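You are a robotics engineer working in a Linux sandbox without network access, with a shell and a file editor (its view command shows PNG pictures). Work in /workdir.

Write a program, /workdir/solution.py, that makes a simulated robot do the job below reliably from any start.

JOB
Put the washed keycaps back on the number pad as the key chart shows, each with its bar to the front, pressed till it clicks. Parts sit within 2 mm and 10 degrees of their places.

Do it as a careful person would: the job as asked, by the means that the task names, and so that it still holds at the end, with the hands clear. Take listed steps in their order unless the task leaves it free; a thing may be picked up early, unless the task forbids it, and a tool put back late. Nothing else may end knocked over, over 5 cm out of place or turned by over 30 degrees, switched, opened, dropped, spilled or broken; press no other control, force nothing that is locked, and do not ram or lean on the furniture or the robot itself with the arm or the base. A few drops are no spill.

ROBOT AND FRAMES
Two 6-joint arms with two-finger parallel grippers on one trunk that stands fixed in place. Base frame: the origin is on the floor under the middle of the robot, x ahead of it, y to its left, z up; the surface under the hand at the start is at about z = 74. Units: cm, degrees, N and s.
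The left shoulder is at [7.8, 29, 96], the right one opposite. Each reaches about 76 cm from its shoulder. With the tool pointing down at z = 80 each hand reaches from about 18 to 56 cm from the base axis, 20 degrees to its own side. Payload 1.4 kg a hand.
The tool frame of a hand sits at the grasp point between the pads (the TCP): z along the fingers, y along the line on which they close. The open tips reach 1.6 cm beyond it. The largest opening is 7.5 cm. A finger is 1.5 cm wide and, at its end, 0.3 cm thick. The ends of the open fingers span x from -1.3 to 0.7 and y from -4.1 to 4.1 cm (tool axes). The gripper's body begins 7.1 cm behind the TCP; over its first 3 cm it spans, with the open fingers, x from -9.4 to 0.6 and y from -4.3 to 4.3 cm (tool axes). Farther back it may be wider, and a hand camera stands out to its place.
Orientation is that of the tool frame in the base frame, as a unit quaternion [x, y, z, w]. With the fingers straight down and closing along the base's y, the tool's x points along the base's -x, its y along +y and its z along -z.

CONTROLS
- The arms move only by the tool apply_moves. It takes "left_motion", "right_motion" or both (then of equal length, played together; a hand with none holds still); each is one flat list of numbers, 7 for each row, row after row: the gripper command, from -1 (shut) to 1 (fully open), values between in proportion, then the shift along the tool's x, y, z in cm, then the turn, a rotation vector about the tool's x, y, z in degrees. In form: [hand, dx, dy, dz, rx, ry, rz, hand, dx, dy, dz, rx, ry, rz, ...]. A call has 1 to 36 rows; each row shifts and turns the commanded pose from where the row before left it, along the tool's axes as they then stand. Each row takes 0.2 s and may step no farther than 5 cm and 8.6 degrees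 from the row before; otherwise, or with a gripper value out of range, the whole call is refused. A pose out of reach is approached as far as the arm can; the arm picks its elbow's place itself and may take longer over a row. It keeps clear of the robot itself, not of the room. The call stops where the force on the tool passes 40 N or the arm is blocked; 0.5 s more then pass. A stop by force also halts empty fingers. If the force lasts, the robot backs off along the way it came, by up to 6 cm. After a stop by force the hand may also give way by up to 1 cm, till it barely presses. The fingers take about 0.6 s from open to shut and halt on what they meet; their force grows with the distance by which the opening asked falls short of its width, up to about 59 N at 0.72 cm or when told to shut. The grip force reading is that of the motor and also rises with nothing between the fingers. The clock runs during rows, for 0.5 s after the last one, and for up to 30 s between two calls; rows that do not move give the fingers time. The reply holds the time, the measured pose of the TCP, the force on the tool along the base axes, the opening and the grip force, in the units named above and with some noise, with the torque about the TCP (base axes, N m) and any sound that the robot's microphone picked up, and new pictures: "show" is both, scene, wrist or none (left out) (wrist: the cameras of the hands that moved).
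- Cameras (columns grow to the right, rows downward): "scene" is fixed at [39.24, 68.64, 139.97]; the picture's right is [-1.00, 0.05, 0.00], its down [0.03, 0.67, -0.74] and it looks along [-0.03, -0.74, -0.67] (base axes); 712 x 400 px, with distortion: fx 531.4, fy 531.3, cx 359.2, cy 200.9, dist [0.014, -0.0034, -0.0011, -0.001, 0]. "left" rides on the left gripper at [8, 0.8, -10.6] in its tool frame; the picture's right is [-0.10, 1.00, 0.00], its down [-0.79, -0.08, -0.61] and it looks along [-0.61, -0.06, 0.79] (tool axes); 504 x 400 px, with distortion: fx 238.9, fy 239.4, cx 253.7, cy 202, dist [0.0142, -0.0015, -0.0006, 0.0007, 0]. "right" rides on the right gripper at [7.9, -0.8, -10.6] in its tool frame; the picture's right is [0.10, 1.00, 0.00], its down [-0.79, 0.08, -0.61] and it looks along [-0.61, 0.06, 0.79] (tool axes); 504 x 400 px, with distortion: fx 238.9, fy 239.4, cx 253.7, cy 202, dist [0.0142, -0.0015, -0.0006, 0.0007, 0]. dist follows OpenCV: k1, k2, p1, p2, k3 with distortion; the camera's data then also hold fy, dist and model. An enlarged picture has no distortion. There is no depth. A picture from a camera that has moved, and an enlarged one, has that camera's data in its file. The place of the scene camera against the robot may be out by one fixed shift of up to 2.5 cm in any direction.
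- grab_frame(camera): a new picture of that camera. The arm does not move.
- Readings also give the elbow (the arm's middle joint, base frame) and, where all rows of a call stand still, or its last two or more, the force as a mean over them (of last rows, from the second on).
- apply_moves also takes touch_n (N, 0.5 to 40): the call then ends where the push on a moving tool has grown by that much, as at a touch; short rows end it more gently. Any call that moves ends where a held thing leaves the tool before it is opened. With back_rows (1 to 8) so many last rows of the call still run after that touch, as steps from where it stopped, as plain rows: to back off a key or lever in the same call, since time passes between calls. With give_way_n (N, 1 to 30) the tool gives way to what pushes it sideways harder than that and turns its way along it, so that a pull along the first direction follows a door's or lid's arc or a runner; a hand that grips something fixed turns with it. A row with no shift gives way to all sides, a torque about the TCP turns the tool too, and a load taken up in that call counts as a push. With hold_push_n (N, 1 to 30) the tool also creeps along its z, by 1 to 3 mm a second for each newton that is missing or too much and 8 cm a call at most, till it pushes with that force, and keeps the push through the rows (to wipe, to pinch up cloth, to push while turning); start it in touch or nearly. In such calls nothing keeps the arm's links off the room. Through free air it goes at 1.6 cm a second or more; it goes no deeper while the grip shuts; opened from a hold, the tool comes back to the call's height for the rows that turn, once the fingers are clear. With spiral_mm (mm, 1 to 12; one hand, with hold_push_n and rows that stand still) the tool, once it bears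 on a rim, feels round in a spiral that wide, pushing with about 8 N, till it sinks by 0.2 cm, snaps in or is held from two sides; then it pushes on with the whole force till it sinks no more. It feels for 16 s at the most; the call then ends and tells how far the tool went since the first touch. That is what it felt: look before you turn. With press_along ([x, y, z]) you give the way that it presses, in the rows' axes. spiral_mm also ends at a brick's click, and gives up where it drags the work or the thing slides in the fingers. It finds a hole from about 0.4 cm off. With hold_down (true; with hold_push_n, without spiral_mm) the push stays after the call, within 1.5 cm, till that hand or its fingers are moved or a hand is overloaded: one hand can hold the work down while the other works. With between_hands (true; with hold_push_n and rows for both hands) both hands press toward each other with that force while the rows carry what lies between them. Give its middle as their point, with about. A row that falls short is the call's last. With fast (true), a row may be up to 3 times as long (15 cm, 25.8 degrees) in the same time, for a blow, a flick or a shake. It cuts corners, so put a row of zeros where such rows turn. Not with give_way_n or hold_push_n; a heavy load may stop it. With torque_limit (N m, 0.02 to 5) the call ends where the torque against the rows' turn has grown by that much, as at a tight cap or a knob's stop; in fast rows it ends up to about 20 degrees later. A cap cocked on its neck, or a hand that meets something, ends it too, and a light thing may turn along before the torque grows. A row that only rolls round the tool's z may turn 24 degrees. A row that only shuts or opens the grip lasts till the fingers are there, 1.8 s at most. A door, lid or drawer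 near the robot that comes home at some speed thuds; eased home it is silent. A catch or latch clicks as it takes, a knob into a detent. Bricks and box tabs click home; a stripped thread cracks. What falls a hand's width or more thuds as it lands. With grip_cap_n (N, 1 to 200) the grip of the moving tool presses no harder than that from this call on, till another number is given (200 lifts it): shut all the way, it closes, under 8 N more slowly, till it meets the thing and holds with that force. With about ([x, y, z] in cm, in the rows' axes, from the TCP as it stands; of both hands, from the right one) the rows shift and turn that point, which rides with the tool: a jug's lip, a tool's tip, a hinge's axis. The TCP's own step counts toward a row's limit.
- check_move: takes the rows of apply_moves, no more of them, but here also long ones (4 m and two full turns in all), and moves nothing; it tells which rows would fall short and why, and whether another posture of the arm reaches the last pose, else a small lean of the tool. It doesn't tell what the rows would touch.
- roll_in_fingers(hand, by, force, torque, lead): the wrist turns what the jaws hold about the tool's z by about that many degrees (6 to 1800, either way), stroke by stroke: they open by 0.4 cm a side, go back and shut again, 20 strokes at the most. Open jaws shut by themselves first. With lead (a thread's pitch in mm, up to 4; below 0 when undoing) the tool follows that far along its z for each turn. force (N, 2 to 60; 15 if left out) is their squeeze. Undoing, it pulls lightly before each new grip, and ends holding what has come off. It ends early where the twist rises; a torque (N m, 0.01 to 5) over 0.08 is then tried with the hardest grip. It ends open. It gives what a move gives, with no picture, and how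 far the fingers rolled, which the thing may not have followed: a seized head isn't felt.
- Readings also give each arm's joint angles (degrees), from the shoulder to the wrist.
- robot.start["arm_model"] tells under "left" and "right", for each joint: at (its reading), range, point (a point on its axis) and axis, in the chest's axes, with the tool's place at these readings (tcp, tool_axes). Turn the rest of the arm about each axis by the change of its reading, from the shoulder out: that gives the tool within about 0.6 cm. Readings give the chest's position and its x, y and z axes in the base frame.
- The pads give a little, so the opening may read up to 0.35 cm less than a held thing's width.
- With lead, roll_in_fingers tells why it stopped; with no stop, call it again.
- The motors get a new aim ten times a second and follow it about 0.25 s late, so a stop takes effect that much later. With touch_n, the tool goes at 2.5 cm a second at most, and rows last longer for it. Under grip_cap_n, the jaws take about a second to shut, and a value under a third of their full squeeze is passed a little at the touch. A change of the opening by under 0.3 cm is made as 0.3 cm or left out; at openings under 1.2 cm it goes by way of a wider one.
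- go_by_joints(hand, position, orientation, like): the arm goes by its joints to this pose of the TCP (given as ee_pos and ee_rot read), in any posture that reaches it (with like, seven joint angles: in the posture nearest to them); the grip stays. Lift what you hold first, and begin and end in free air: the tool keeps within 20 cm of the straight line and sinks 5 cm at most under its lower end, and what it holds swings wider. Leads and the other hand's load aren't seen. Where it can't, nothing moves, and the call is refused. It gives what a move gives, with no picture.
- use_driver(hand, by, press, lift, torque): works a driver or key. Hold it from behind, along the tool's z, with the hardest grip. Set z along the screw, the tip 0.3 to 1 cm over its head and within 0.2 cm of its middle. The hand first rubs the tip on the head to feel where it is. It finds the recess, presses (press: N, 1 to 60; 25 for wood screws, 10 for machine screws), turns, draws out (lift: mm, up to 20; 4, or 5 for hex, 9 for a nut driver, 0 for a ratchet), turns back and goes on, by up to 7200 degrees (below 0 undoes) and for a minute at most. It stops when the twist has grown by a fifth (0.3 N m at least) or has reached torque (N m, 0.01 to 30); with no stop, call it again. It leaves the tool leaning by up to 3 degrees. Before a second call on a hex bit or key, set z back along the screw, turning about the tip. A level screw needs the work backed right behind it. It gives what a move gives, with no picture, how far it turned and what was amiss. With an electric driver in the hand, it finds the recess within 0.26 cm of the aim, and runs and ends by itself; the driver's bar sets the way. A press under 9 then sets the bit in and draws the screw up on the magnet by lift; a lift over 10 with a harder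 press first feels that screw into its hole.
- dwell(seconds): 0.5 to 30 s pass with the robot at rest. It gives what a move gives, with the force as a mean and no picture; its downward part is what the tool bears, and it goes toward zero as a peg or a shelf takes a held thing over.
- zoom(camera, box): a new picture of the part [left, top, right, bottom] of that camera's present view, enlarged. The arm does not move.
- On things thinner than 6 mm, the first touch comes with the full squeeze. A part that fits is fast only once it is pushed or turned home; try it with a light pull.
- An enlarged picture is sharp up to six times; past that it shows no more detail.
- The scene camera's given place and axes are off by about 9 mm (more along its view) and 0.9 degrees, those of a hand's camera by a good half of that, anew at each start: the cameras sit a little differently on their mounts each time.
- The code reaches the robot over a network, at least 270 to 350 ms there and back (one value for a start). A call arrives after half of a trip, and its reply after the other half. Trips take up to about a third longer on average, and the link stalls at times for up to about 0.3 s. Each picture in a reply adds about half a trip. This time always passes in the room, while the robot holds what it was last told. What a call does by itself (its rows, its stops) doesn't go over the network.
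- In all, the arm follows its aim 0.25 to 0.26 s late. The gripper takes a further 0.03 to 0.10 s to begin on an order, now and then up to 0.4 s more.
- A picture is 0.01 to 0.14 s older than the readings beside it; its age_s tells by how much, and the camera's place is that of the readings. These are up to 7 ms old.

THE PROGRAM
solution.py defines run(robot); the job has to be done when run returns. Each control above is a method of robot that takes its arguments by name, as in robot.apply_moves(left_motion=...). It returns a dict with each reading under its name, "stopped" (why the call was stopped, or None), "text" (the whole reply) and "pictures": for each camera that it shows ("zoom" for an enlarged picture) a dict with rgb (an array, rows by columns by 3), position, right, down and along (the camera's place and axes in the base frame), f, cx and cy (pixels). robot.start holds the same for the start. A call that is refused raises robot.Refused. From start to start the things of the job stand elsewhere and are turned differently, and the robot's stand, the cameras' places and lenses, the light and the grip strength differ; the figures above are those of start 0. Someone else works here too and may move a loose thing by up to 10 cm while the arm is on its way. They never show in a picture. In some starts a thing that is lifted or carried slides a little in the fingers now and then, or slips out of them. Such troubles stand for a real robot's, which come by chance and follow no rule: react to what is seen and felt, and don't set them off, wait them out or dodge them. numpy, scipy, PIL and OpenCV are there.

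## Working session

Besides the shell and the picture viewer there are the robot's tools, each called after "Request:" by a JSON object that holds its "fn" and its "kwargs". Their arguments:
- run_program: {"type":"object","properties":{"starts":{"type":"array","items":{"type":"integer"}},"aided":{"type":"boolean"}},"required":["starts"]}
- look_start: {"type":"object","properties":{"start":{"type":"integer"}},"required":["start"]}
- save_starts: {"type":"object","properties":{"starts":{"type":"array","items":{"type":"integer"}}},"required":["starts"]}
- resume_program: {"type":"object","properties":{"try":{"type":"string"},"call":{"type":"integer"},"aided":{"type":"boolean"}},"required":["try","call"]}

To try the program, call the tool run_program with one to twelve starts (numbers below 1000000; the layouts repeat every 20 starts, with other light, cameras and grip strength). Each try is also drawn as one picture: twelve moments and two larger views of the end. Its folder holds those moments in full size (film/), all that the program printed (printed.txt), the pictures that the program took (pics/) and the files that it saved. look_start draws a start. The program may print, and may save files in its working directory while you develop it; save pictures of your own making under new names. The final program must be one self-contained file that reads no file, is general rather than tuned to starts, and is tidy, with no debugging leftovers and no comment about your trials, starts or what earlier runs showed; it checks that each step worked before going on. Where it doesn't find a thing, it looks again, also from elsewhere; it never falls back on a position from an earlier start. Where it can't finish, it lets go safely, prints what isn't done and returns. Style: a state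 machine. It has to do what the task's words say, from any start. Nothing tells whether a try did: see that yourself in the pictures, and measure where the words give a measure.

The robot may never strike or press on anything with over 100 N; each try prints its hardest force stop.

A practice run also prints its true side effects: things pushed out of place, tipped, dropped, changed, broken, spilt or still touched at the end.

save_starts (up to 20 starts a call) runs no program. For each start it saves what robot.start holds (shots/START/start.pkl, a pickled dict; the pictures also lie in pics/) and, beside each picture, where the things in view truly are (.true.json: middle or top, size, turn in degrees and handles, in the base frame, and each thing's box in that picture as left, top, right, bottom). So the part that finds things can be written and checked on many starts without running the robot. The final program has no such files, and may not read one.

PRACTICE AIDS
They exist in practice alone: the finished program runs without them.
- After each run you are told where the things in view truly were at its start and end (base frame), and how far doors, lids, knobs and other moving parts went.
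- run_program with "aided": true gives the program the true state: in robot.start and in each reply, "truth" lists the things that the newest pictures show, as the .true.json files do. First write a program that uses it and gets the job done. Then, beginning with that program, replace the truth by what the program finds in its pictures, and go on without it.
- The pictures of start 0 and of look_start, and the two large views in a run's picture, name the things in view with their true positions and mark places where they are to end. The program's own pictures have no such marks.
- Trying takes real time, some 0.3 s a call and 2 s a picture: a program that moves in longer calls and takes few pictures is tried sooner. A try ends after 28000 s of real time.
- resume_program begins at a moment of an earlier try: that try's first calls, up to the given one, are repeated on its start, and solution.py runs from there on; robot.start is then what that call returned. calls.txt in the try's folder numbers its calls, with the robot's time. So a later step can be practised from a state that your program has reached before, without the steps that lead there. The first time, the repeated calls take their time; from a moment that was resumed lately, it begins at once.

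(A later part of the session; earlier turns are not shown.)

```bash
cd /workdir; ls; ls src dev; wc -l src/*; cat dev/build.sh
```

```text
dev
pics
runs
shots
solution.py
src
start0
v
dev:
arm0.py
ba_cap.py
ba_cap2.py
ba_cap3.py
ba_pad.py
ba_rest.py
base.py
build.sh
build0.sh
capviews.pkl
ed.py
exp.sh
kin.py
legends.pkl
legends.py
legends_old.pkl
lib.py
mklegends.py
mont.py
rl.py
sab.py
summ.py
t_fallen.py
t_find.py
t_find2.py
t_plan.py
t_plan2.py
t_read.py
tools.py
vis0.py

src:
00_head.py
10_geometry.py
20_shapes.py
25_legends.py
30_vision.py
35_find.py
37_fallen.py
40_arm.py
50_belief.py
60_plan.py
65_look.py
70_job.py
    9 src/00_head.py
  125 src/10_geometry.py
  141 src/20_shapes.py
   65 src/25_legends.py
  183 src/30_vision.py
  117 src/35_find.py
  132 src/37_fallen.py
  206 src/40_arm.py
  123 src/50_belief.py
  156 src/60_plan.py
  155 src/65_look.py
  365 src/70_job.py
 1777 total
cd /workdir; cat src/[0-9]*.py dev/tools.py > solution.py; python3 -c "import solution"
```

```bash
cd /workdir; cat src/70_job*
```

```text
# ---------------------------------------------------------------- the job

PRESS_FORCES = (17, 22, 26, 32)
MAX_PICKS, MAX_LANDINGS, MAX_FAULTS = 15, 8, 6


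class State(Enum):
    CALIBRATE = auto()
    FIND_PAD = auto()
    SEARCH = auto()
    CHOOSE = auto()
    APPROACH = auto()
    GRASP = auto()
    CARRY = auto()
    INSERT = auto()
    PRESS = auto()
    PUT_ASIDE = auto()
    SET_DOWN = auto()
    RELEASE = auto()
    FREE = auto()
    PUSH = auto()
    LOST = auto()
    RECOVER = auto()
    INSPECT = auto()
    FINISH = auto()
    DONE = auto()


class Job(Lookout):
    """The state machine: each state is the method of that name, and gives the next state."""

    def __init__(self, robot):
        super().__init__(robot)
        self.robot, self.plan, self.target = robot, None, None
        self.views, self.last_seen, self.tries = [], {}, Counter()
        self.trim, self.landings, self.press_force = np.zeros(3), 0, PRESS_FORCES[0]
        self.clicked, self.checked, self.unread = set(), set(), set()
        self.faults, self.quitting = 0, False

    def run(self):
        state = State.CALIBRATE
        while state is not State.DONE and self.faults < 2 * MAX_FAULTS:
            dev_state(self, state)  # dev
            try:
                state = getattr(self, state.name.lower())()
            except Dropped:
                print(f'The cap "{self.key}" slipped out of the fingers.')
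                self.last_seen[self.key] = (self.arm.tool @ self.arm.hold)[:3, 3]
                log('  !Dropped', self.last_seen[self.key])  # dev
                self.arm.hold, state = None, State.LOST
            except (self.robot.Refused, ValueError, cv2.error) as fault:
                dev_fault()  # dev
                print(f'{state.name} failed: {fault}')
                self.faults, state = self.faults + 1, State.RECOVER
        self.report()

    def report(self):
        seated = self.belief.seated
        left = {'not on the pad': [key for key in CHART if key not in seated],
                'on the pad, but no click was heard': [key for key in seated if key not in self.clicked],
                'clicked, but not seen in place afterwards': [key for key in self.clicked if key not in self.checked]}
        for what, keys in left.items():
            if keys:
                print(f'Not done, {what}: {", ".join(keys)}.')
        if not any(left.values()):
            print('All caps have clicked home and were seen in their places.')
        log('  !Report', left)  # dev

    def again(self, what, limit):
        """Count one more try of something with the cap at work; False once there have been too many."""
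        self.tries[what, self.key] += 1
        return self.tries[what, self.key] <= limit

    def table_views(self):
        y = self.belief.pad[1, 3]
        points = (37, y - 12), (58, y - 16), (37, y + 14), (57, y + 20), (47, y + 26), (46, y - 24), (64, y), (32, y)
        return [(point, FAR, 0) for point in points]

    def urgency(self, key):
        """Fallen caps come first, then the rows from the back, each from the right; caps that keep failing wait."""
        cap, (column, row) = self.belief.loose[key], CHART[key]
        return -(self.tries['pick', key] // 8), cap[2, 3] > PAD_Z + 1.3, not standing(cap), -row, column

    def offset_from_seat(self, pad):
        """The shift and turn of the held cap from the foot of its switch."""
        return twist_of(pose(-SPOT[self.key]) @ inv(pad) @ self.arm.tool @ self.arm.hold)

    def seatable(self):
        """Whether the cap can go onto its switch as it is held now."""
        tips = apply(inv(self.arm.hold), TIPS)
        goal = self.belief.seat(self.key) @ inv(self.arm.hold)
        log('  grip', round(tips[:, 2].min(), 2), tips[:, :2].mean(0), round(self.arm.room(shifted(goal, UP * HOVER))))  # dev
        fits = tips[:, 2].min() > (0.52 if self.belief.flanks(self.key, self.arm.hold) else 0.3)
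        return fits and norm(tips[:, :2].mean(0)) < 0.75 and self.arm.room(shifted(goal, UP * HOVER)) > 0

    def fingers_in_place(self):
        """Whether the open fingers are where they should shut."""
        arm, exact = self.arm, self.plan.goal is None
        if standing(self.target) and self.key not in self.unread:
            self.target = self.follow_cap(self.target)
        miss = apply(arm.tool, UP * TIP_Z) - apply(self.target @ self.plan.reach, UP * TIP_Z)
        log('  at grasp', miss)  # dev
        sideways = miss @ arm.tool[:3, 1]
        astride = norm(miss[:2] - sideways * arm.tool[:2, 1]) < 0.28 and abs(sideways) < 0.4
        return astride and (-0.13 < miss[2] < 0.17 if exact else -0.3 < miss[2] < 0.2 + 0.15 * (not standing(self.target)))

    def press_home(self):
        """Press harder and harder till the cap clicks. True if it did."""
        for force in PRESS_FORCES:
            if force >= self.press_force and self.arm.press(force):
                self.press_force = min(force, PRESS_FORCES[-2])
                self.clicked.add(self.key)
                break
        log('  PRESS', force, self.key in self.clicked)  # dev
        return self.key in self.clicked

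    def note_seated(self):
        self.belief.loose.pop(self.key, None)
        self.belief.seated[self.key] = pose(SPOT[self.key] + UP * SEAT_Z)

    # ---- states

    def calibrate(self):
        for arm in self.arms:
            arm.settle()
            arm.park()
            for x, y in ((34, 36), (36, 26), (30, 20)):
                if arm.calibrate():
                    break
                arm.travel(pose([x, y * arm.side, 90], pointing(0, 0)), 86)
        return State.FIND_PAD

    def find_pad(self):
        holding, found = self.arm.hold is not None, False
        for point in (self.belief.pad[:2, 3], (50, 18), (50, -8), (40, 5), (56, 5)):
            for arm in [self.arm] if holding else self.arms:
                if self.view(point, FAR, arms=[arm]):
                    found |= self.spot_pad()
                    if self.key is None and found:
                        self.scan()
            if found:
                self.views = self.table_views()
                return State.CARRY if holding else State.SEARCH
        print('The number pad was not found.')
        self.quitting = True
        return State.PUT_ASIDE if holding else State.FINISH

    def search(self):
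        if not self.wanted() or not self.views:
            return State.CHOOSE
        point, distance, yaw = self.views.pop(0)
        if self.view(point, distance, yaw):
            pad = self.belief.pad[:3, 3]
            if distance == NEAR and norm(point[:2] - pad[:2]) < 10 and self.track_pad(self.frame(pad, 21)) is None:
                self.spot_pad()
            self.scan(self.last_seen.get(self.key))
            if distance == NEAR and self.wanted():
                self.comb(point)
        return State.SEARCH

    def lost(self):
        pad = self.belief.pad[:3, 3]
        point = self.last_seen.get(self.key, pad)
        places = [point] if norm((point - pad)[:2]) < 3 else [point, pad]
        near = [(place, NEAR, yaw) for yaw in (0, 50, -50) for place in places]
        self.views = near[:len(places)] + [(point, FAR, 0)] + near[len(places):] + self.table_views()
        return State.SEARCH if self.again('search', 8) else State.CHOOSE

    def choose(self):
        belief = self.belief
        if self.quitting:
            return State.FINISH
        keys = [key for key in belief.loose if self.tries['pick', key] < MAX_PICKS]
        if not keys:
            for self.key in belief.missing():
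                if self.again('last search', 2):
                    return State.LOST
            return State.INSPECT
        self.key = key = max(keys, key=self.urgency)
        self.again('pick', MAX_PICKS)
        if belief.on_stem(key) and self.again('push', 3):
            return State.PUSH
        options = grasps(belief, key)
        limit = 0 if key in self.unread else 85 + 40 * self.tries['set down', key]
        self.plan = plan_seating(belief, key, options, limit) or plan_regrasp(belief, key, options)
        return State.APPROACH if self.plan else State.CHOOSE

    def approach(self):
        plan, key, cap = self.plan, self.key, self.belief.loose[self.key]
        log('  plan', plan.arm.hand, 'tilt', round(np.degrees(np.arcsin(-(cap @ plan.reach)[2, 0]))), 'regrasp' * (plan.goal is not None), round(lean_of(cap)), cap[:3, 3])  # dev
        if not self.use(plan.arm).travel(shifted(cap @ plan.reach, UP * HOVER), CARRY_Z, plan.opening):
            plan.arm.shunned.append(cap @ plan.reach)
            return State.CHOOSE
        self.last_seen[key] = middle = apply(self.belief.loose.pop(key), MIDDLE)
        name, seen, read = self.spot_cap(middle, 1.5)
        if name != key:
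            plan.arm.shunned.append(cap @ plan.reach)
            return State.LOST
        if not read:
            seen = min(spun(key, seen), key=partial(angle_between, cap))
            if plan.goal is None and standing(seen):
                self.unread.add(key)
        if angle_between(seen, cap) > 20 or norm(apply(seen, MIDDLE) - middle) > 1.5 or (plan.goal is None and not read):
            log('  !Replan', round(angle_between(seen, cap)), apply(seen, MIDDLE) - middle)  # dev
            return State.CHOOSE
        spin = turn(turn_of(seen[:3, :3] @ cap[:3, :3].T) * UP)
        self.target = pose(apply(seen, MIDDLE), spin @ cap[:3, :3]) @ pose(-MIDDLE)
        return State.GRASP

    def grasp(self):
        arm, plan, lag = self.arm, self.plan, self.arm.lag.copy()
        for attempt in range(7 if plan.goal is None else 4):
            if arm.land(self.target @ plan.reach, 1.0 if attempt else HOVER) and self.fingers_in_place():
                break
        else:
            arm.lag = lag  # something is in the way, so these landings tell nothing about the joints
        arm.send([0, 0])
        log('  shut', arm.opening)  # dev
        taper = plan.width - arm.opening  # a cap narrows upward, so this tells how high it is gripped
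        if not -0.2 < taper < 0.75:
            log('  !Missed', arm.opening)  # dev
            arm.shunned.append(self.target @ plan.reach)
            return State.RELEASE
        least = 0.295 if self.belief.flanks(self.key, plan.hold) else 0.22
        if plan.goal is None and not least < taper < 0.54 and self.again('grip', 4):
            log('  !Regrip', arm.opening)  # dev
            arm.send([plan.opening])
            return State.GRASP
        arm.hold = plan.hold
        del self.belief.loose[self.key]
        return State.CARRY

    def carry(self):
        arm, goal = self.arm, self.plan.goal
        if goal is None:
            if not self.seatable():
                return State.PUT_ASIDE
            goal = self.belief.seat(self.key, RIM_Z) @ inv(arm.hold)
        arm.travel(shifted(goal, UP * HOVER), np.clip(arm.tool[2, 3] + 2.5, CARRY_Z, CARRY_Z + 2))
        self.trim, self.landings = np.zeros(3), 0
        return State.INSERT if self.plan.goal is None else State.SET_DOWN

    def insert(self):
        arm, belief = self.arm, self.belief
        held, pad = self.see_held(3.2 if self.landings else 2.7)
        if held and pad is None and self.again('find pad', 2):
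            return State.FIND_PAD
        if pad is not None and self.seatable():
            miss = self.offset_from_seat(pad)
            if self.landings:
                log('  INSERT', miss)  # dev
                if norm(miss[:2]) < 0.2 and miss[2] < 1.71:
                    return State.PRESS
                self.trim -= (0.5 if self.landings == 1 else 0.35) * pad[:3, :2] @ np.clip(miss[:2], -0.6, 0.6)
            if self.landings < MAX_LANDINGS:
                self.landings += 1
                arm.land(shifted(belief.seat(self.key, REST_Z, pad), self.trim) @ inv(arm.hold), 1.8, 3)
                return State.INSERT
        arm.shunned.append(belief.seat(self.key) @ inv(self.plan.hold))
        return State.PUT_ASIDE

    def press(self):
        arm = self.arm
        hold, arm.hold = arm.hold, None
        if self.press_home():
            self.note_seated()
            return State.RELEASE
        arm.hold = hold
        _, pad = self.see_held(3.2)
        if pad is not None and norm(self.offset_from_seat(pad)[:3] - UP * REST_Z) > 0.3:
            return State.INSERT if self.again('press', 2) else State.PUT_ASIDE
        self.belief.loose[self.key] = self.belief.seat(self.key)
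        return State.RELEASE

    def put_aside(self):
        self.arm.send([0])
        self.plan = plan_regrasp(self.belief, self.key, [(0, 0, self.plan._replace(hold=self.arm.hold))])
        return State.CARRY

    def set_down(self):
        arm, key, goal = self.arm, self.key, self.plan.goal
        arm.land(shifted(goal, -0.3 * UP), 1.8, 1)
        self.belief.loose[key] = on_table(key, at_rest(goal @ arm.hold))
        self.unread.discard(key)
        self.tries['set down', key] += lean_of(goal @ arm.hold) < 20
        return State.RELEASE

    def release(self):
        arm, key, belief = self.arm, self.key, self.belief
        among_keys = key in belief.seated or belief.on_stem(key)
        spare = (0.5, 0.35, 0.17)[belief.flanks(key, self.plan.hold)] if among_keys else 1.2
        arm.hold, self.target, opening = None, arm.tool, max(arm.opening, 1.2) + spare
        for _ in range(3):
            if arm.send([opening, opening, *arm.rise(self.target[2, 3] + 2)]):
                break
        return State.FREE if among_keys else State.CHOOSE

    def free(self):
        """A finger that is caught between two keys keeps the hand from rising: rock it out."""
        arm = self.arm
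        log('  rose', round(arm.tool[2, 3] - self.target[2, 3], 2))  # dev
        if arm.tool[2, 3] > self.target[2, 3] + 1.15:
            return State.CHOOSE
        if not self.again('free', 8):
            print('A finger is caught between the keys.')
            arm.send([arm.joints(self.target)])
            return State.DONE
        log('  !Rock')  # dev
        tip, spread = shifted(self.target, 1.2 * UP) @ pose(UP * TIP_Z), 8 + 2 * self.tries['free', self.key]
        poses = [tip @ pose(R=turn([0, spread * side, 0])) @ pose(-UP * TIP_Z) for side in (1, -1, 1, -1, 1, -1, 0)]
        if self.tries['free', self.key] > 2:
            arm.send([0, 0, self.plan.width - 0.45 + 0.15 * (self.tries['free', self.key] % 3 + 1)])
        arm.send([arm.joints(T) for T in poses if arm.room(T) > 0])
        arm.send(arm.rise(self.target[2, 3] + 2.2))
        return State.FREE

    def push(self):
        belief, key = self.belief, self.key
        top = apply(belief.seat(key), UP * CAP_HEIGHT)
        arm, T = plan_push(self.arms, top)
        if arm is None or not self.use(arm).travel(shifted(T, UP * HOVER), CARRY_Z, 0):
            return State.CHOOSE
        for attempt in range(6):
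            picture = arm.look(top, 3)
            pad = self.track_pad(picture, belief.seated | {key: pose(SPOT[key] + UP * REST_Z)})
            if pad is None or not (attempt or self.shows_print(picture, key, belief.seat(key, REST_Z, pad))):
                arm.shunned.append(T)
                self.last_seen[key] = belief.loose.pop(key)[:3, 3]
                return State.LOST
            top = apply(belief.seat(key, REST_Z, pad), UP * CAP_HEIGHT)
            log('  !Poke', apply(arm.tool, POKE) - top)  # dev
            if attempt and norm((apply(arm.tool, POKE) - top)[:2]) < 0.2 + 0.03 * attempt:
                if self.press_home() or not self.again('full push', 1):
                    self.note_seated()
                break
            arm.land(pose(top - T[:3, :3] @ POKE, T[:3, :3]), 1.5, 3)
        return State.CHOOSE

    def recover(self):
        self.quitting |= self.faults >= MAX_FAULTS
        self.arm.settle()
        if self.arm.hold is not None:
            return State.PUT_ASIDE
        return State.FIND_PAD if self.key is None and not self.quitting else State.CHOOSE

    def inspect(self):
        belief = self.belief
        for yaw in (0, 30, -30):
            if len(self.checked) < len(belief.seated) and self.view(belief.pad[:3, 3], NEAR - 3, yaw):
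                picture = self.frame(apply(belief.pad, UP * 2), 15)
                pad = self.track_pad(picture)
                if pad is not None:
                    self.checked |= {key for key, T in belief.seated.items() if self.shows_print(picture, key, pad @ T)}
        return State.FINISH

    def finish(self):
        for arm in self.arms:
            arm.park()
        return State.DONE


def run(robot):
    Job(robot).run()
```

```bash
cd /workdir; cat src/00_head.py src/10_geometry.py src/40_arm.py src/50_belief.py
```

```text
"""Put the keycaps back on the number pad. Units: cm, degrees, N; poses are 4 x 4 matrices."""
from collections import Counter, namedtuple
from enum import Enum, auto
from functools import lru_cache, partial
from itertools import product

import cv2
import numpy as np
from scipy.spatial.transform import Rotation


# ---------------------------------------------------------------- geometry

inv, norm = np.linalg.inv, np.linalg.norm
UP = np.array([0.0, 0.0, 1.0])


def turn(degrees):
    return Rotation.from_rotvec(np.radians(degrees)).as_matrix()


def turn_of(R):
    return np.degrees(Rotation.from_matrix(R).as_rotvec())


def pose(position=(0, 0, 0), R=np.eye(3)):
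    T = np.eye(4)
    T[:3, :3], T[:3, 3] = R, position
    return T


def flat_pose(x, y, z, yaw):
    return pose([x, y, z], turn([0, 0, yaw]))


def yaw_of(T):
    return np.degrees(np.arctan2(T[1, 0] - T[0, 1], T[0, 0] + T[1, 1]))


def lean_of(T):
    return np.degrees(np.arccos(np.clip(T[2, 2], -1, 1)))


def angle_between(T, U):
    return np.degrees(np.arccos(np.clip((np.sum(T[:3, :3] * U[:3, :3]) - 1) / 2, -1, 1)))


def aligning(a, b):
    """The least turn that takes the direction a to b."""
    axis = np.cross(a, b)
    return turn(axis / max(norm(axis), 1e-12) * np.degrees(np.arctan2(norm(axis), np.dot(a, b))))


def wrap(degrees):
    return (degrees + 180) % 360 - 180


def twist(x):
    return pose(x[:3], turn(x[3:6]))


def twist_of(T):
    return np.r_[T[:3, 3], turn_of(T[:3, :3])]


def apply(T, points):
    return np.asarray(points) @ T[:3, :3].T + T[:3, 3]


def shifted(T, step):
    return pose(T[:3, 3] + step, T[:3, :3])


def pointing(yaw, tilt):
    """Tool axes with the fingers down, leaning away from the camera by tilt, the whole turned by yaw."""
    return turn([0, 0, yaw]) @ turn([0, -tilt, 0]) @ np.diag([-1.0, 1.0, -1.0])


class Chain:
    """Closed-form kinematics of one arm: azimuth, shoulder, elbow, wrist pitch, wrist yaw, roll."""

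    JOINTS = [0, 1, 3, 4, 5, 6]

    def __init__(self, start, hand):
        model = start['arm_model'][hand]
        origin, axes = np.array(start['chest position']), np.array(start['chest axes']).T
        point = np.array(model['point'])[self.JOINTS] @ axes.T + origin
        axis = np.array(model['axis'])[self.JOINTS] @ axes.T
        tool = pose(axes @ model['tcp'] + origin,
                    Rotation.from_matrix(axes @ np.array(model['tool_axes']).T).as_matrix())
        wrist = point[5] + axis[5] * ((point[4] - point[5]) @ axis[5])
        ahead = np.cross(axis[1], UP)
        side_view = np.array([[(p - point[0]) @ ahead, p[2]] for p in (*point[1:4], wrist)])
        self.base, self.shoulder = point[0][:2], side_view[0]
        self.links = norm(np.diff(side_view, axis=0), axis=1)
        self.wrist = apply(inv(tool), wrist)
        self.signs = np.sign([axis[0][2], 1, 1, 1, axis[4] @ np.cross(tool[:3, 2], axis[1]), axis[5] @ tool[:3, 2]])
        self.zero = self.angles(tool) - self.signs * np.array(model['at'])[self.JOINTS]
        self.limits = np.sort(np.array(model['range'])[self.JOINTS] * self.signs[:, None] + self.zero[:, None])

    def angles(self, T):
        """Joint angles for one or many tool poses; the elbow is straight where the arm is too short."""
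        R = T[..., :3, :3]
        w = T[..., :3, 3] + R @ self.wrist
        dx, dy = w[..., 0] - self.base[0], w[..., 1] - self.base[1]
        azimuth = np.arctan2(dy, dx)
        c, s = np.cos(azimuth)[..., None], np.sin(azimuth)[..., None]
        ahead, across = R[..., 0, :] * c + R[..., 1, :] * s, R[..., 1, :] * c - R[..., 0, :] * s
        yaw = np.arcsin(np.clip(across[..., 2], -1, 1))
        pitch = np.arctan2(ahead[..., 2], R[..., 2, 2]) % (2 * np.pi)
        roll = np.arctan2(across[..., 0], across[..., 1])
        upper, fore, hand = self.links
        r = np.hypot(dx, dy) - self.shoulder[0] - hand * np.sin(pitch)
        h = w[..., 2] - self.shoulder[1] - hand * np.cos(pitch)
        bend = (r * r + h * h - upper ** 2 - fore ** 2) / (2 * upper * fore)
        elbow = np.arccos(np.clip(bend, -1, 1))
        shoulder = np.arctan2(r, h) - np.arctan2(fore * np.sin(elbow), upper + fore * np.cos(elbow))
        return np.degrees(np.stack([azimuth, shoulder, elbow, pitch - shoulder - elbow, yaw, roll], -1))

    def tool(self, q):
        lean = np.cumsum(q[1:4])
        r = self.shoulder[0] + np.sin(np.radians(lean)) @ self.links
        h = self.shoulder[1] + np.cos(np.radians(lean)) @ self.links
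        R = Rotation.from_euler('ZYX', [q[0], lean[2], -q[4]], degrees=True).as_matrix() @ turn([0, 0, q[5]])
        azimuth = np.radians(q[0])
        wrist = np.array([self.base[0] + r * np.cos(azimuth), self.base[1] + r * np.sin(azimuth), h])
        return pose(wrist - R @ self.wrist, R)

    def jacobian(self, q, point=(0, 0, 0)):
        """Shift of a point of the tool (cm) and turn (degrees) in base axes, for each degree of each joint."""
        T = self.tool(q)
        moved = [self.tool(q + 0.01 * e) for e in np.eye(6)]
        return np.array([np.r_[apply(U, point) - apply(T, point), turn_of(U[:3, :3] @ T[:3, :3].T)]
                         for U in moved]).T / 0.01


# ---------------------------------------------------------------- the arms

TABLE_Z, PAD_Z = 74.0, 74.2
OPEN, EMPTY, GRIP_FORCE = 7.5, 0.55, 30
STIFFNESS = np.radians([80, 80, 80, 10, 10, 10])  # N m for each degree that a joint is off its aim
FLEX = 1.1  # the links bend too
FRICTION = np.array([0.28, 1.0, 0.6, 0.55, 0.5, 0.45])  # degrees by which a moving joint trails its aim


class Dropped(Exception):
    """The fingers have lost what they held."""


class Arm:
    """One arm, steered in joint angles. q is what the motors read; q + offset is where the links are."""

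    def __init__(self, robot, hand):
        self.robot, self.hand, self.side = robot, hand, 1 if hand == 'left' else -1
        self.chain = Chain(robot.start, hand)
        self.offset, self.lag = np.zeros(6), np.array([-FRICTION, FRICTION])
        self.grip, self.parked, self.text = OPEN, False, ''
        self.read(robot.start)
        self.aim = self.q
        self.hold = None  # the pose of a held cap in the tool
        self.shunned = []  # tool poses at which something went wrong
        self.wide = Picture(robot.start['pictures'][hand])
        self.given_mount = self.mount = inv(self.chain.tool(self.q)) @ self.wide.place
        self.mount_share = 0.4

    def read(self, reply):
        R = Rotation.from_quat(reply[self.hand + '_ee_rot']).as_matrix()
        self.q = self.chain.angles(pose(reply[self.hand + '_ee_pos'], R))
        self.opening, self.readings = reply[self.hand + '_opening'], reply[self.hand + '_joint angles']
        self.text += reply.get('text', '')

    def settle(self):
        """Command the very pose that the arm is in: this ends any push and makes the aim known again."""
        self.aim, T = self.q, self.chain.tool(self.q)
        try:
            self.read(self.robot.go_by_joints(hand=self.hand, position=T[:3, 3].tolist(), like=list(self.readings),
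                                              orientation=Rotation.from_matrix(T[:3, :3]).as_quat().tolist()))
        except self.robot.Refused as refusal:
            print(f'The {self.hand} arm could not settle: {refusal}')
        dev_settle(self)  # dev

    @property
    def tool(self):
        return self.chain.tool(self.q + self.offset)

    @property
    def camera(self):
        return self.tool @ self.mount

    def joints(self, T):
        return self.chain.angles(T) - self.offset

    def room(self, T):
        """Degrees that one or many tool poses leave to the nearest joint limit or the stretched elbow."""
        q = self.joints(T)
        low, high = self.chain.limits.T
        return np.minimum(np.minimum(q - low, high - q).min(-1) * 3, q[..., 2] + min(self.offset[2], 0) - 1e-3)

    def between(self, a, b, step=4.8):
        """Joint aims from a to b, in steps that fit a row."""
        count = 1
        while True:
            aims = np.linspace(a, b, count + 1)
            tools = [self.chain.tool(q) for q in aims]
            moves = np.array([twist_of(inv(A) @ B) for A, B in zip(tools, tools[1:])])
            excess = max(norm(moves[:, :3], axis=1).max() / step, norm(moves[:, 3:], axis=1).max() / 8.4)
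            if excess <= 1:
                return list(aims[1:])
            count = max(count + 1, int(count * excess))

    def send(self, path):
        """Play joint aims as rows; a number among them is a new opening. True if nothing stopped the arm."""
        steps, last, self.text = [], self.aim, ''
        for item in path:
            if np.ndim(item) == 0:
                self.grip, item = float(item), last
            steps += [(self.grip, q) for q in self.between(last, item)]
            last = item
        for first in range(0, len(steps), 36):
            rows = []
            for grip, q in steps[first:first + 36]:
                rows += [2 * grip / OPEN - 1, *twist_of(inv(self.chain.tool(self.aim)) @ self.chain.tool(q))]
                self.aim = q
            reply = self.robot.apply_moves(**{self.hand + '_motion': [float(x) for x in rows]},
                                           grip_cap_n=GRIP_FORCE, show='none')
            self.read(reply)
            dev_move(self, reply, steps)  # dev
            astray = reply['stopped'] or 'out of reach' in reply['text']
            if astray:
                self.settle()
            if self.hold is not None and self.opening < EMPTY:
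                raise Dropped
            if astray:
                return False
        return True

    def route(self, start, goal, step):
        """Joint aims between two postures on a way that sinks below neither of them."""
        aims = self.between(start, goal, step)
        heights = np.linspace(*(self.chain.tool(q + self.offset)[2, 3] for q in (start, goal)), len(aims) + 1)[1:]
        for k, z in enumerate(heights):
            T = self.chain.tool(aims[k] + self.offset)
            T = shifted(T, UP * max(0, z - T[2, 3]))
            aims[k] = self.joints(T) if self.room(T) > 0 else aims[k]
        return self.between(start, aims[0])[:-1] + aims

    def lead(self, way):
        """How far the aim has to lie beyond the joints' goal when they move this way."""
        share = np.clip(0.5 + way, 0, 1)
        return self.lag[0] * (1 - share) + self.lag[1] * share

    def rise(self, z):
        """Joint aims that take the tool straight up to height z, or as far as it can go."""
        T = self.tool
        count = int(np.ceil(max(0, z - T[2, 3] - 0.1) / 1.2))
        poses = [shifted(T, UP * height) for height in np.linspace(0, z - T[2, 3], count + 1)[1:]]
        return [q + self.lead(q - self.q) for q in (self.joints(U) for U in poses if self.room(U) > 0)]

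    def travel(self, T, z, opening=None):
        """Go up to height z at least, over, and down to the tool pose T; after a stop, go on by a higher way."""
        if self.parked:
            self.settle()
        self.parked, goal, grip = False, self.joints(T), self.grip
        for height in (z, z + 1, z + 5):
            self.grip = grip
            up, above = self.rise(height), shifted(T, UP * max(0, height - T[2, 3]))
            over = self.route(up[-1] if up else self.aim, self.joints(above) if self.room(above) > 0 else goal,
                              4.8 if self.hold is None else 2.6)
            last = goal + self.lead(goal - ([self.q] + up + over)[-2])
            if self.send([*up, *([] if opening in (None, grip) else [opening]), *over, last]):
                return True
        return False

    def pushing(self, q, force):
        """How far the aims have to lie beyond the joints for the fingertips to press straight down."""
        J = self.chain.jacobian(q + self.offset, [0, 0, TIP_Z])
        return FLEX * np.degrees(J[2] * -force / 100) / STIFFNESS

    def land(self, T, height, force=0):
        """Come straight down to T from that height, all joints' play taken up first, and bear on it lightly."""
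        steps = np.array([self.joints(shifted(T, UP * h)) for h in np.linspace(height, 0, int(height / 0.45) + 2)])
        slope = (steps[-1] - steps[-2]) * (len(steps) - 1) / height
        way = np.where(slope > 0.1, 1, -1)
        back, lead = steps[0] - 0.4 * way + self.lead(-way), self.lead(way)
        path = self.rise(T[2, 3] + height - 0.4) + [back, back, *(steps + lead)]
        path += [path[-1] + self.pushing(steps[-1], force) * part for part in (0.5, 1)]
        if not self.send(path + [path[-1] if force else steps[-1] + self.lead(0)]):
            return False
        J = self.chain.jacobian(self.q, UP * TIP_Z) * np.array([1, 1, 1, 0.15, 0.15, 0.15])[:, None]
        short = np.linalg.solve(J.T @ J + 0.04 ** 2 * np.eye(6), J.T @ J @ (steps[-1] - self.q))
        log('    landed', -short, way, -(J @ short)[:3])  # dev
        if not force:
            self.lag[(way + 1) // 2, range(6)] += 0.4 * np.clip(short, -0.4, 0.4)
        return True

    def press(self, force):
        """Press straight down and ease off again. True if it clicked."""
        rest, push = self.q, self.pushing(self.q, 1)
        most, peak = (rest + push * part + self.lead(push * part) for part in (min(force, 18), force))
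        self.send(self.between(self.aim, most, 3.0) + [most, peak, peak, rest + self.lead(-0.25 * np.sign(push))])
        return 'snap' in self.text

    def park(self):
        if not self.parked:
            self.parked = self.travel(pose([26, 42 * self.side, 96], pointing(0, 0)), 86)

    def look(self, point=None, zoom=1.0):
        """A picture enlarged about a point of the room, or about a pixel of the wide view."""
        if point is None:
            point = self.wide.size / 2
        uv = point if len(point) == 2 else self.wide.pixels(apply(inv(self.camera), point))
        half = self.wide.size / zoom / 2
        uv = np.clip(uv, half, self.wide.size - half)
        box = [int(x) for x in np.round(np.r_[uv - half, uv + half])]
        shot = self.robot.zoom(camera=self.hand, box=box)['pictures']['zoom']
        picture = Picture(shot)
        self.q = self.chain.angles(picture.place @ inv(self.given_mount))
        dev_look(self, shot)  # dev
        return picture

    def fingers(self, margin=0.06):
        """The gripper as bodies in the camera's frame."""
        return finger_bodies(self.opening, margin) @ self.mount

    def hidden(self, key, margin=0.06):
        """What the hand hides of the picture, a held cap included."""
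        held = [] if self.hold is None else [cap_body(key, 0.15) @ inv(self.hold) @ self.mount]
        return np.array([*self.fingers(margin), *held])

    def calibrate(self):
        """Find how the camera truly sits on the hand from its view of the open fingertips."""
        picture = self.look(self.tool[:3, 3], 2.4)
        marks, given = finger_marks(self.opening), inv(self.given_mount)
        starts = [picture.slide(shifted(given, [0, 0, depth]), marks, 1.2) for depth in (-1.2, -0.4, 0.4, 1.2)]
        fits = [picture.fit(T, lambda _: marks, given, [2, 2, 2, 0.3, 0.3, 0.3]) for T in starts]
        T, share, _ = max(fits, key=lambda fit: fit[1])
        log('mount', self.hand, twist_of(self.given_mount @ T), share)  # dev
        if share > self.mount_share:
            self.mount, self.mount_share = inv(T), share
        return share > 0.8


# ---------------------------------------------------------------- what is known

def standing(T):
    """Whether a cap stands on its foot on the table."""
    return lean_of(T) < 12 and T[2, 3] < TABLE_Z + 1.2


class Belief:
    """Where the things are, with a Kalman filter over both arms' joint offsets and the pad's x, y and yaw."""

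    def __init__(self, arms):
        self.arms, self.postures = arms, {arm: arm.q for arm in arms}
        self.pad = flat_pose(50, 5, PAD_Z, 0)
        self.loose = {}  # poses in the room
        self.seated = {}  # poses in the pad's frame
        self.cov = np.diag(np.square([1.5, 3, 4, 4, 2, 2] * 2 + [20, 20, 180]))
        for arm in arms:
            q = arm.chain.angles(pose([45, 10 * arm.side, 85], pointing(0, 10)))
            self.update(self.rows(arm, arm.chain.jacobian(q)[:3]), np.zeros(3), 0.7 ** 2 * np.eye(3))

    def rows(self, arm, by_joints, by_pad=0):
        """The filter's rows for a measurement by one arm, whose offsets drift as its posture changes."""
        own = 6 * self.arms.index(arm) + np.arange(6)
        self.cov[own, own] += 0.08 ** 2 + (0.004 * norm(arm.q - self.postures[arm])) ** 2
        self.postures[arm] = arm.q
        H = np.zeros((len(by_joints), 15))
        H[:, own], H[:, 12:] = by_joints, by_pad
        return H

    def update(self, H, miss, noise):
        gain = self.cov @ H.T @ inv(H @ self.cov @ H.T + noise)
        step = gain @ miss
        self.cov = self.cov - gain @ H @ self.cov
        for k, each in enumerate(self.arms):
            each.offset = each.offset + step[6 * k:6 * k + 6]
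        self.pad = flat_pose(*self.pad[:2, 3] + step[12:14], PAD_Z, yaw_of(self.pad) + step[14])

    def compare(self, arm, T, cov, expected):
        """Joint Jacobian, miss and noise, in base axes, of a thing fitted at T in the arm's camera."""
        seen = arm.camera @ T
        axes = np.kron(np.eye(2), seen[:3, :3])
        miss = np.r_[expected[:3, 3] - seen[:3, 3], turn_of(expected[:3, :3] @ seen[:3, :3].T)]
        noise = 4 * axes @ cov @ axes.T + np.diag(np.square([0.08, 0.08, 0.08, 0.4, 0.4, 0.4]))
        return arm.chain.jacobian(arm.q + arm.offset, (arm.mount @ T)[:3, 3]), miss, noise

    def saw_pad(self, arm, T, cov):
        """Take in a fit of the pad. Gives its pose as this arm now sees it."""
        own, seen = np.arange(12, 15), arm.camera @ T
        self.cov[own, own] += np.square([0.05, 0.05, 0.4])
        J, miss, noise = self.compare(arm, T, cov, self.pad)
        H = self.rows(arm, J, -np.eye(6)[:, [0, 1, 5]])
        if abs(miss[5]) > 10 or miss @ inv(H @ self.cov @ H.T + 4 * noise) @ miss > 30:
            log('    PAD MOVED', miss)  # dev
            self.pad = flat_pose(*seen[:2, 3], PAD_Z, yaw_of(seen))
            self.cov[own, own] += np.square([20, 20, 90])
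            J, miss, noise = self.compare(arm, T, cov, self.pad)
        self.update(H, miss, noise)
        log('    pad miss', miss, 'offset', arm.offset)  # dev
        return arm.camera @ T

    def saw_cap(self, arm, key, T, cov):
        """Take in a fit of a loose cap. Gives its pose as this arm now sees it."""
        seen = arm.camera @ T
        if not standing(seen):
            self.loose[key] = on_table(key, seen) if lowest(key, seen) < TABLE_Z + 0.6 else seen
            return seen
        J, miss, noise = self.compare(arm, T, cov, flat_pose(*seen[:2, 3], TABLE_Z, yaw_of(seen)))
        self.update(self.rows(arm, J[2:5]), miss[2:5], noise[2:5, 2:5] + np.diag([0.01, 2, 2]))
        seen = arm.camera @ T
        self.loose[key] = flat_pose(*seen[:2, 3], TABLE_Z, yaw_of(seen))
        log('    cap', key, seen[:3, 3], round(yaw_of(seen)), 'miss', miss[2:5])  # dev
        return flat_pose(*seen[:3, 3], yaw_of(seen))

    def seat(self, key, z=REST_Z, pad=None):
        """The level pose of a cap over its switch."""
        pad = self.pad if pad is None else pad
        return flat_pose(*apply(pad, SPOT[key] + UP * z), yaw_of(pad))

    def on_stem(self, key):
        """Whether a loose cap sits on its own switch the right way round."""
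        T, seat = self.loose[key], self.seat(key)
        return angle_between(T, seat) < 15 and np.all(np.abs(T - seat)[:3, 3] < [0.3, 0.3, 0.45])

    def flanks(self, key, hold):
        """On how many of its two gripped sides a cap in its place has a seated neighbour."""
        across, sides = np.argmax(np.abs(hold[1, :2])), set()
        for other in self.seated.keys() - {key}:
            step = SPOT[other] - SPOT[key]
            apart = (np.abs(step[:2]) - EXTRA[key] - EXTRA[other]) / PITCH
            if apart[across] < 1.1 and apart[1 - across] < 0.5:
                sides.add(step[across] > 0)
        return len(sides)

    def missing(self):
        return [key for key in CHART if key not in self.seated and key not in self.loose]

    def clearance(self, points, but=None):
        """How far the nearest of the points (... by n by 3) stays from the pad, its keys and the loose caps."""
        boxes = [(self.pad, [*PAD_HALF, PLATE_Z])]
        boxes += [(T @ pose(MIDDLE), [*CAP_FOOT + EXTRA[key], MIDDLE[2]]) for key, T in self.loose.items() if key != but]
        for key in CHART:
            sizes = ([[*0.8 + EXTRA[key], SEAT_Z + CAP_HEIGHT]] if key in self.seated
                     else [[0.62, 0.62, SLIDER_Z], [0.22, 0.22, STEM_Z]])
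            boxes += [(self.seat(key, 0), half) for half in sizes]
        return np.min([(np.abs(apply(inv(T), points)) - half).max(-1).min(-1) for T, half in boxes], 0)

    def possible(self, key, T):
        """Whether a cap can lie at T: it is borne by something and runs into nothing."""
        gap = min(self.clearance(apply(T, wire_frame(key)[:, :3]), key), lowest(key, T) - TABLE_Z)
        return abs(gap) < 0.5

    def known_edges(self, picture, camera, pad, but):
        """Marks, in the camera's frame, on the edges that the pad and the other caps show in a picture."""
        caps = {key: pad @ T for key, T in self.seated.items()} | self.loose
        caps = {key: T for key, T in caps.items() if key != but}
        marks = [moved_marks(pad, PLATE_MARKS), moved_marks(pad, PAD_MARKS)]
        marks += [moved_marks(pad @ pose(SPOT[key]), SWITCH_MARKS) for key in CHART if key not in self.seated]
        marks += [moved_marks(T, part) for key, T in caps.items() for part in (wire_frame(key), legend_marks(key))]
        bodies = [cap_body(key, -0.04) @ inv(T) for key, T in caps.items()]
        bodies.append(frustum(PAD_HALF - 0.15, -1, PAD_HALF - 0.15, 1.05) @ inv(pad))
        return moved_marks(inv(camera), picture.visible(inv(camera), np.vstack(marks), bodies))
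```

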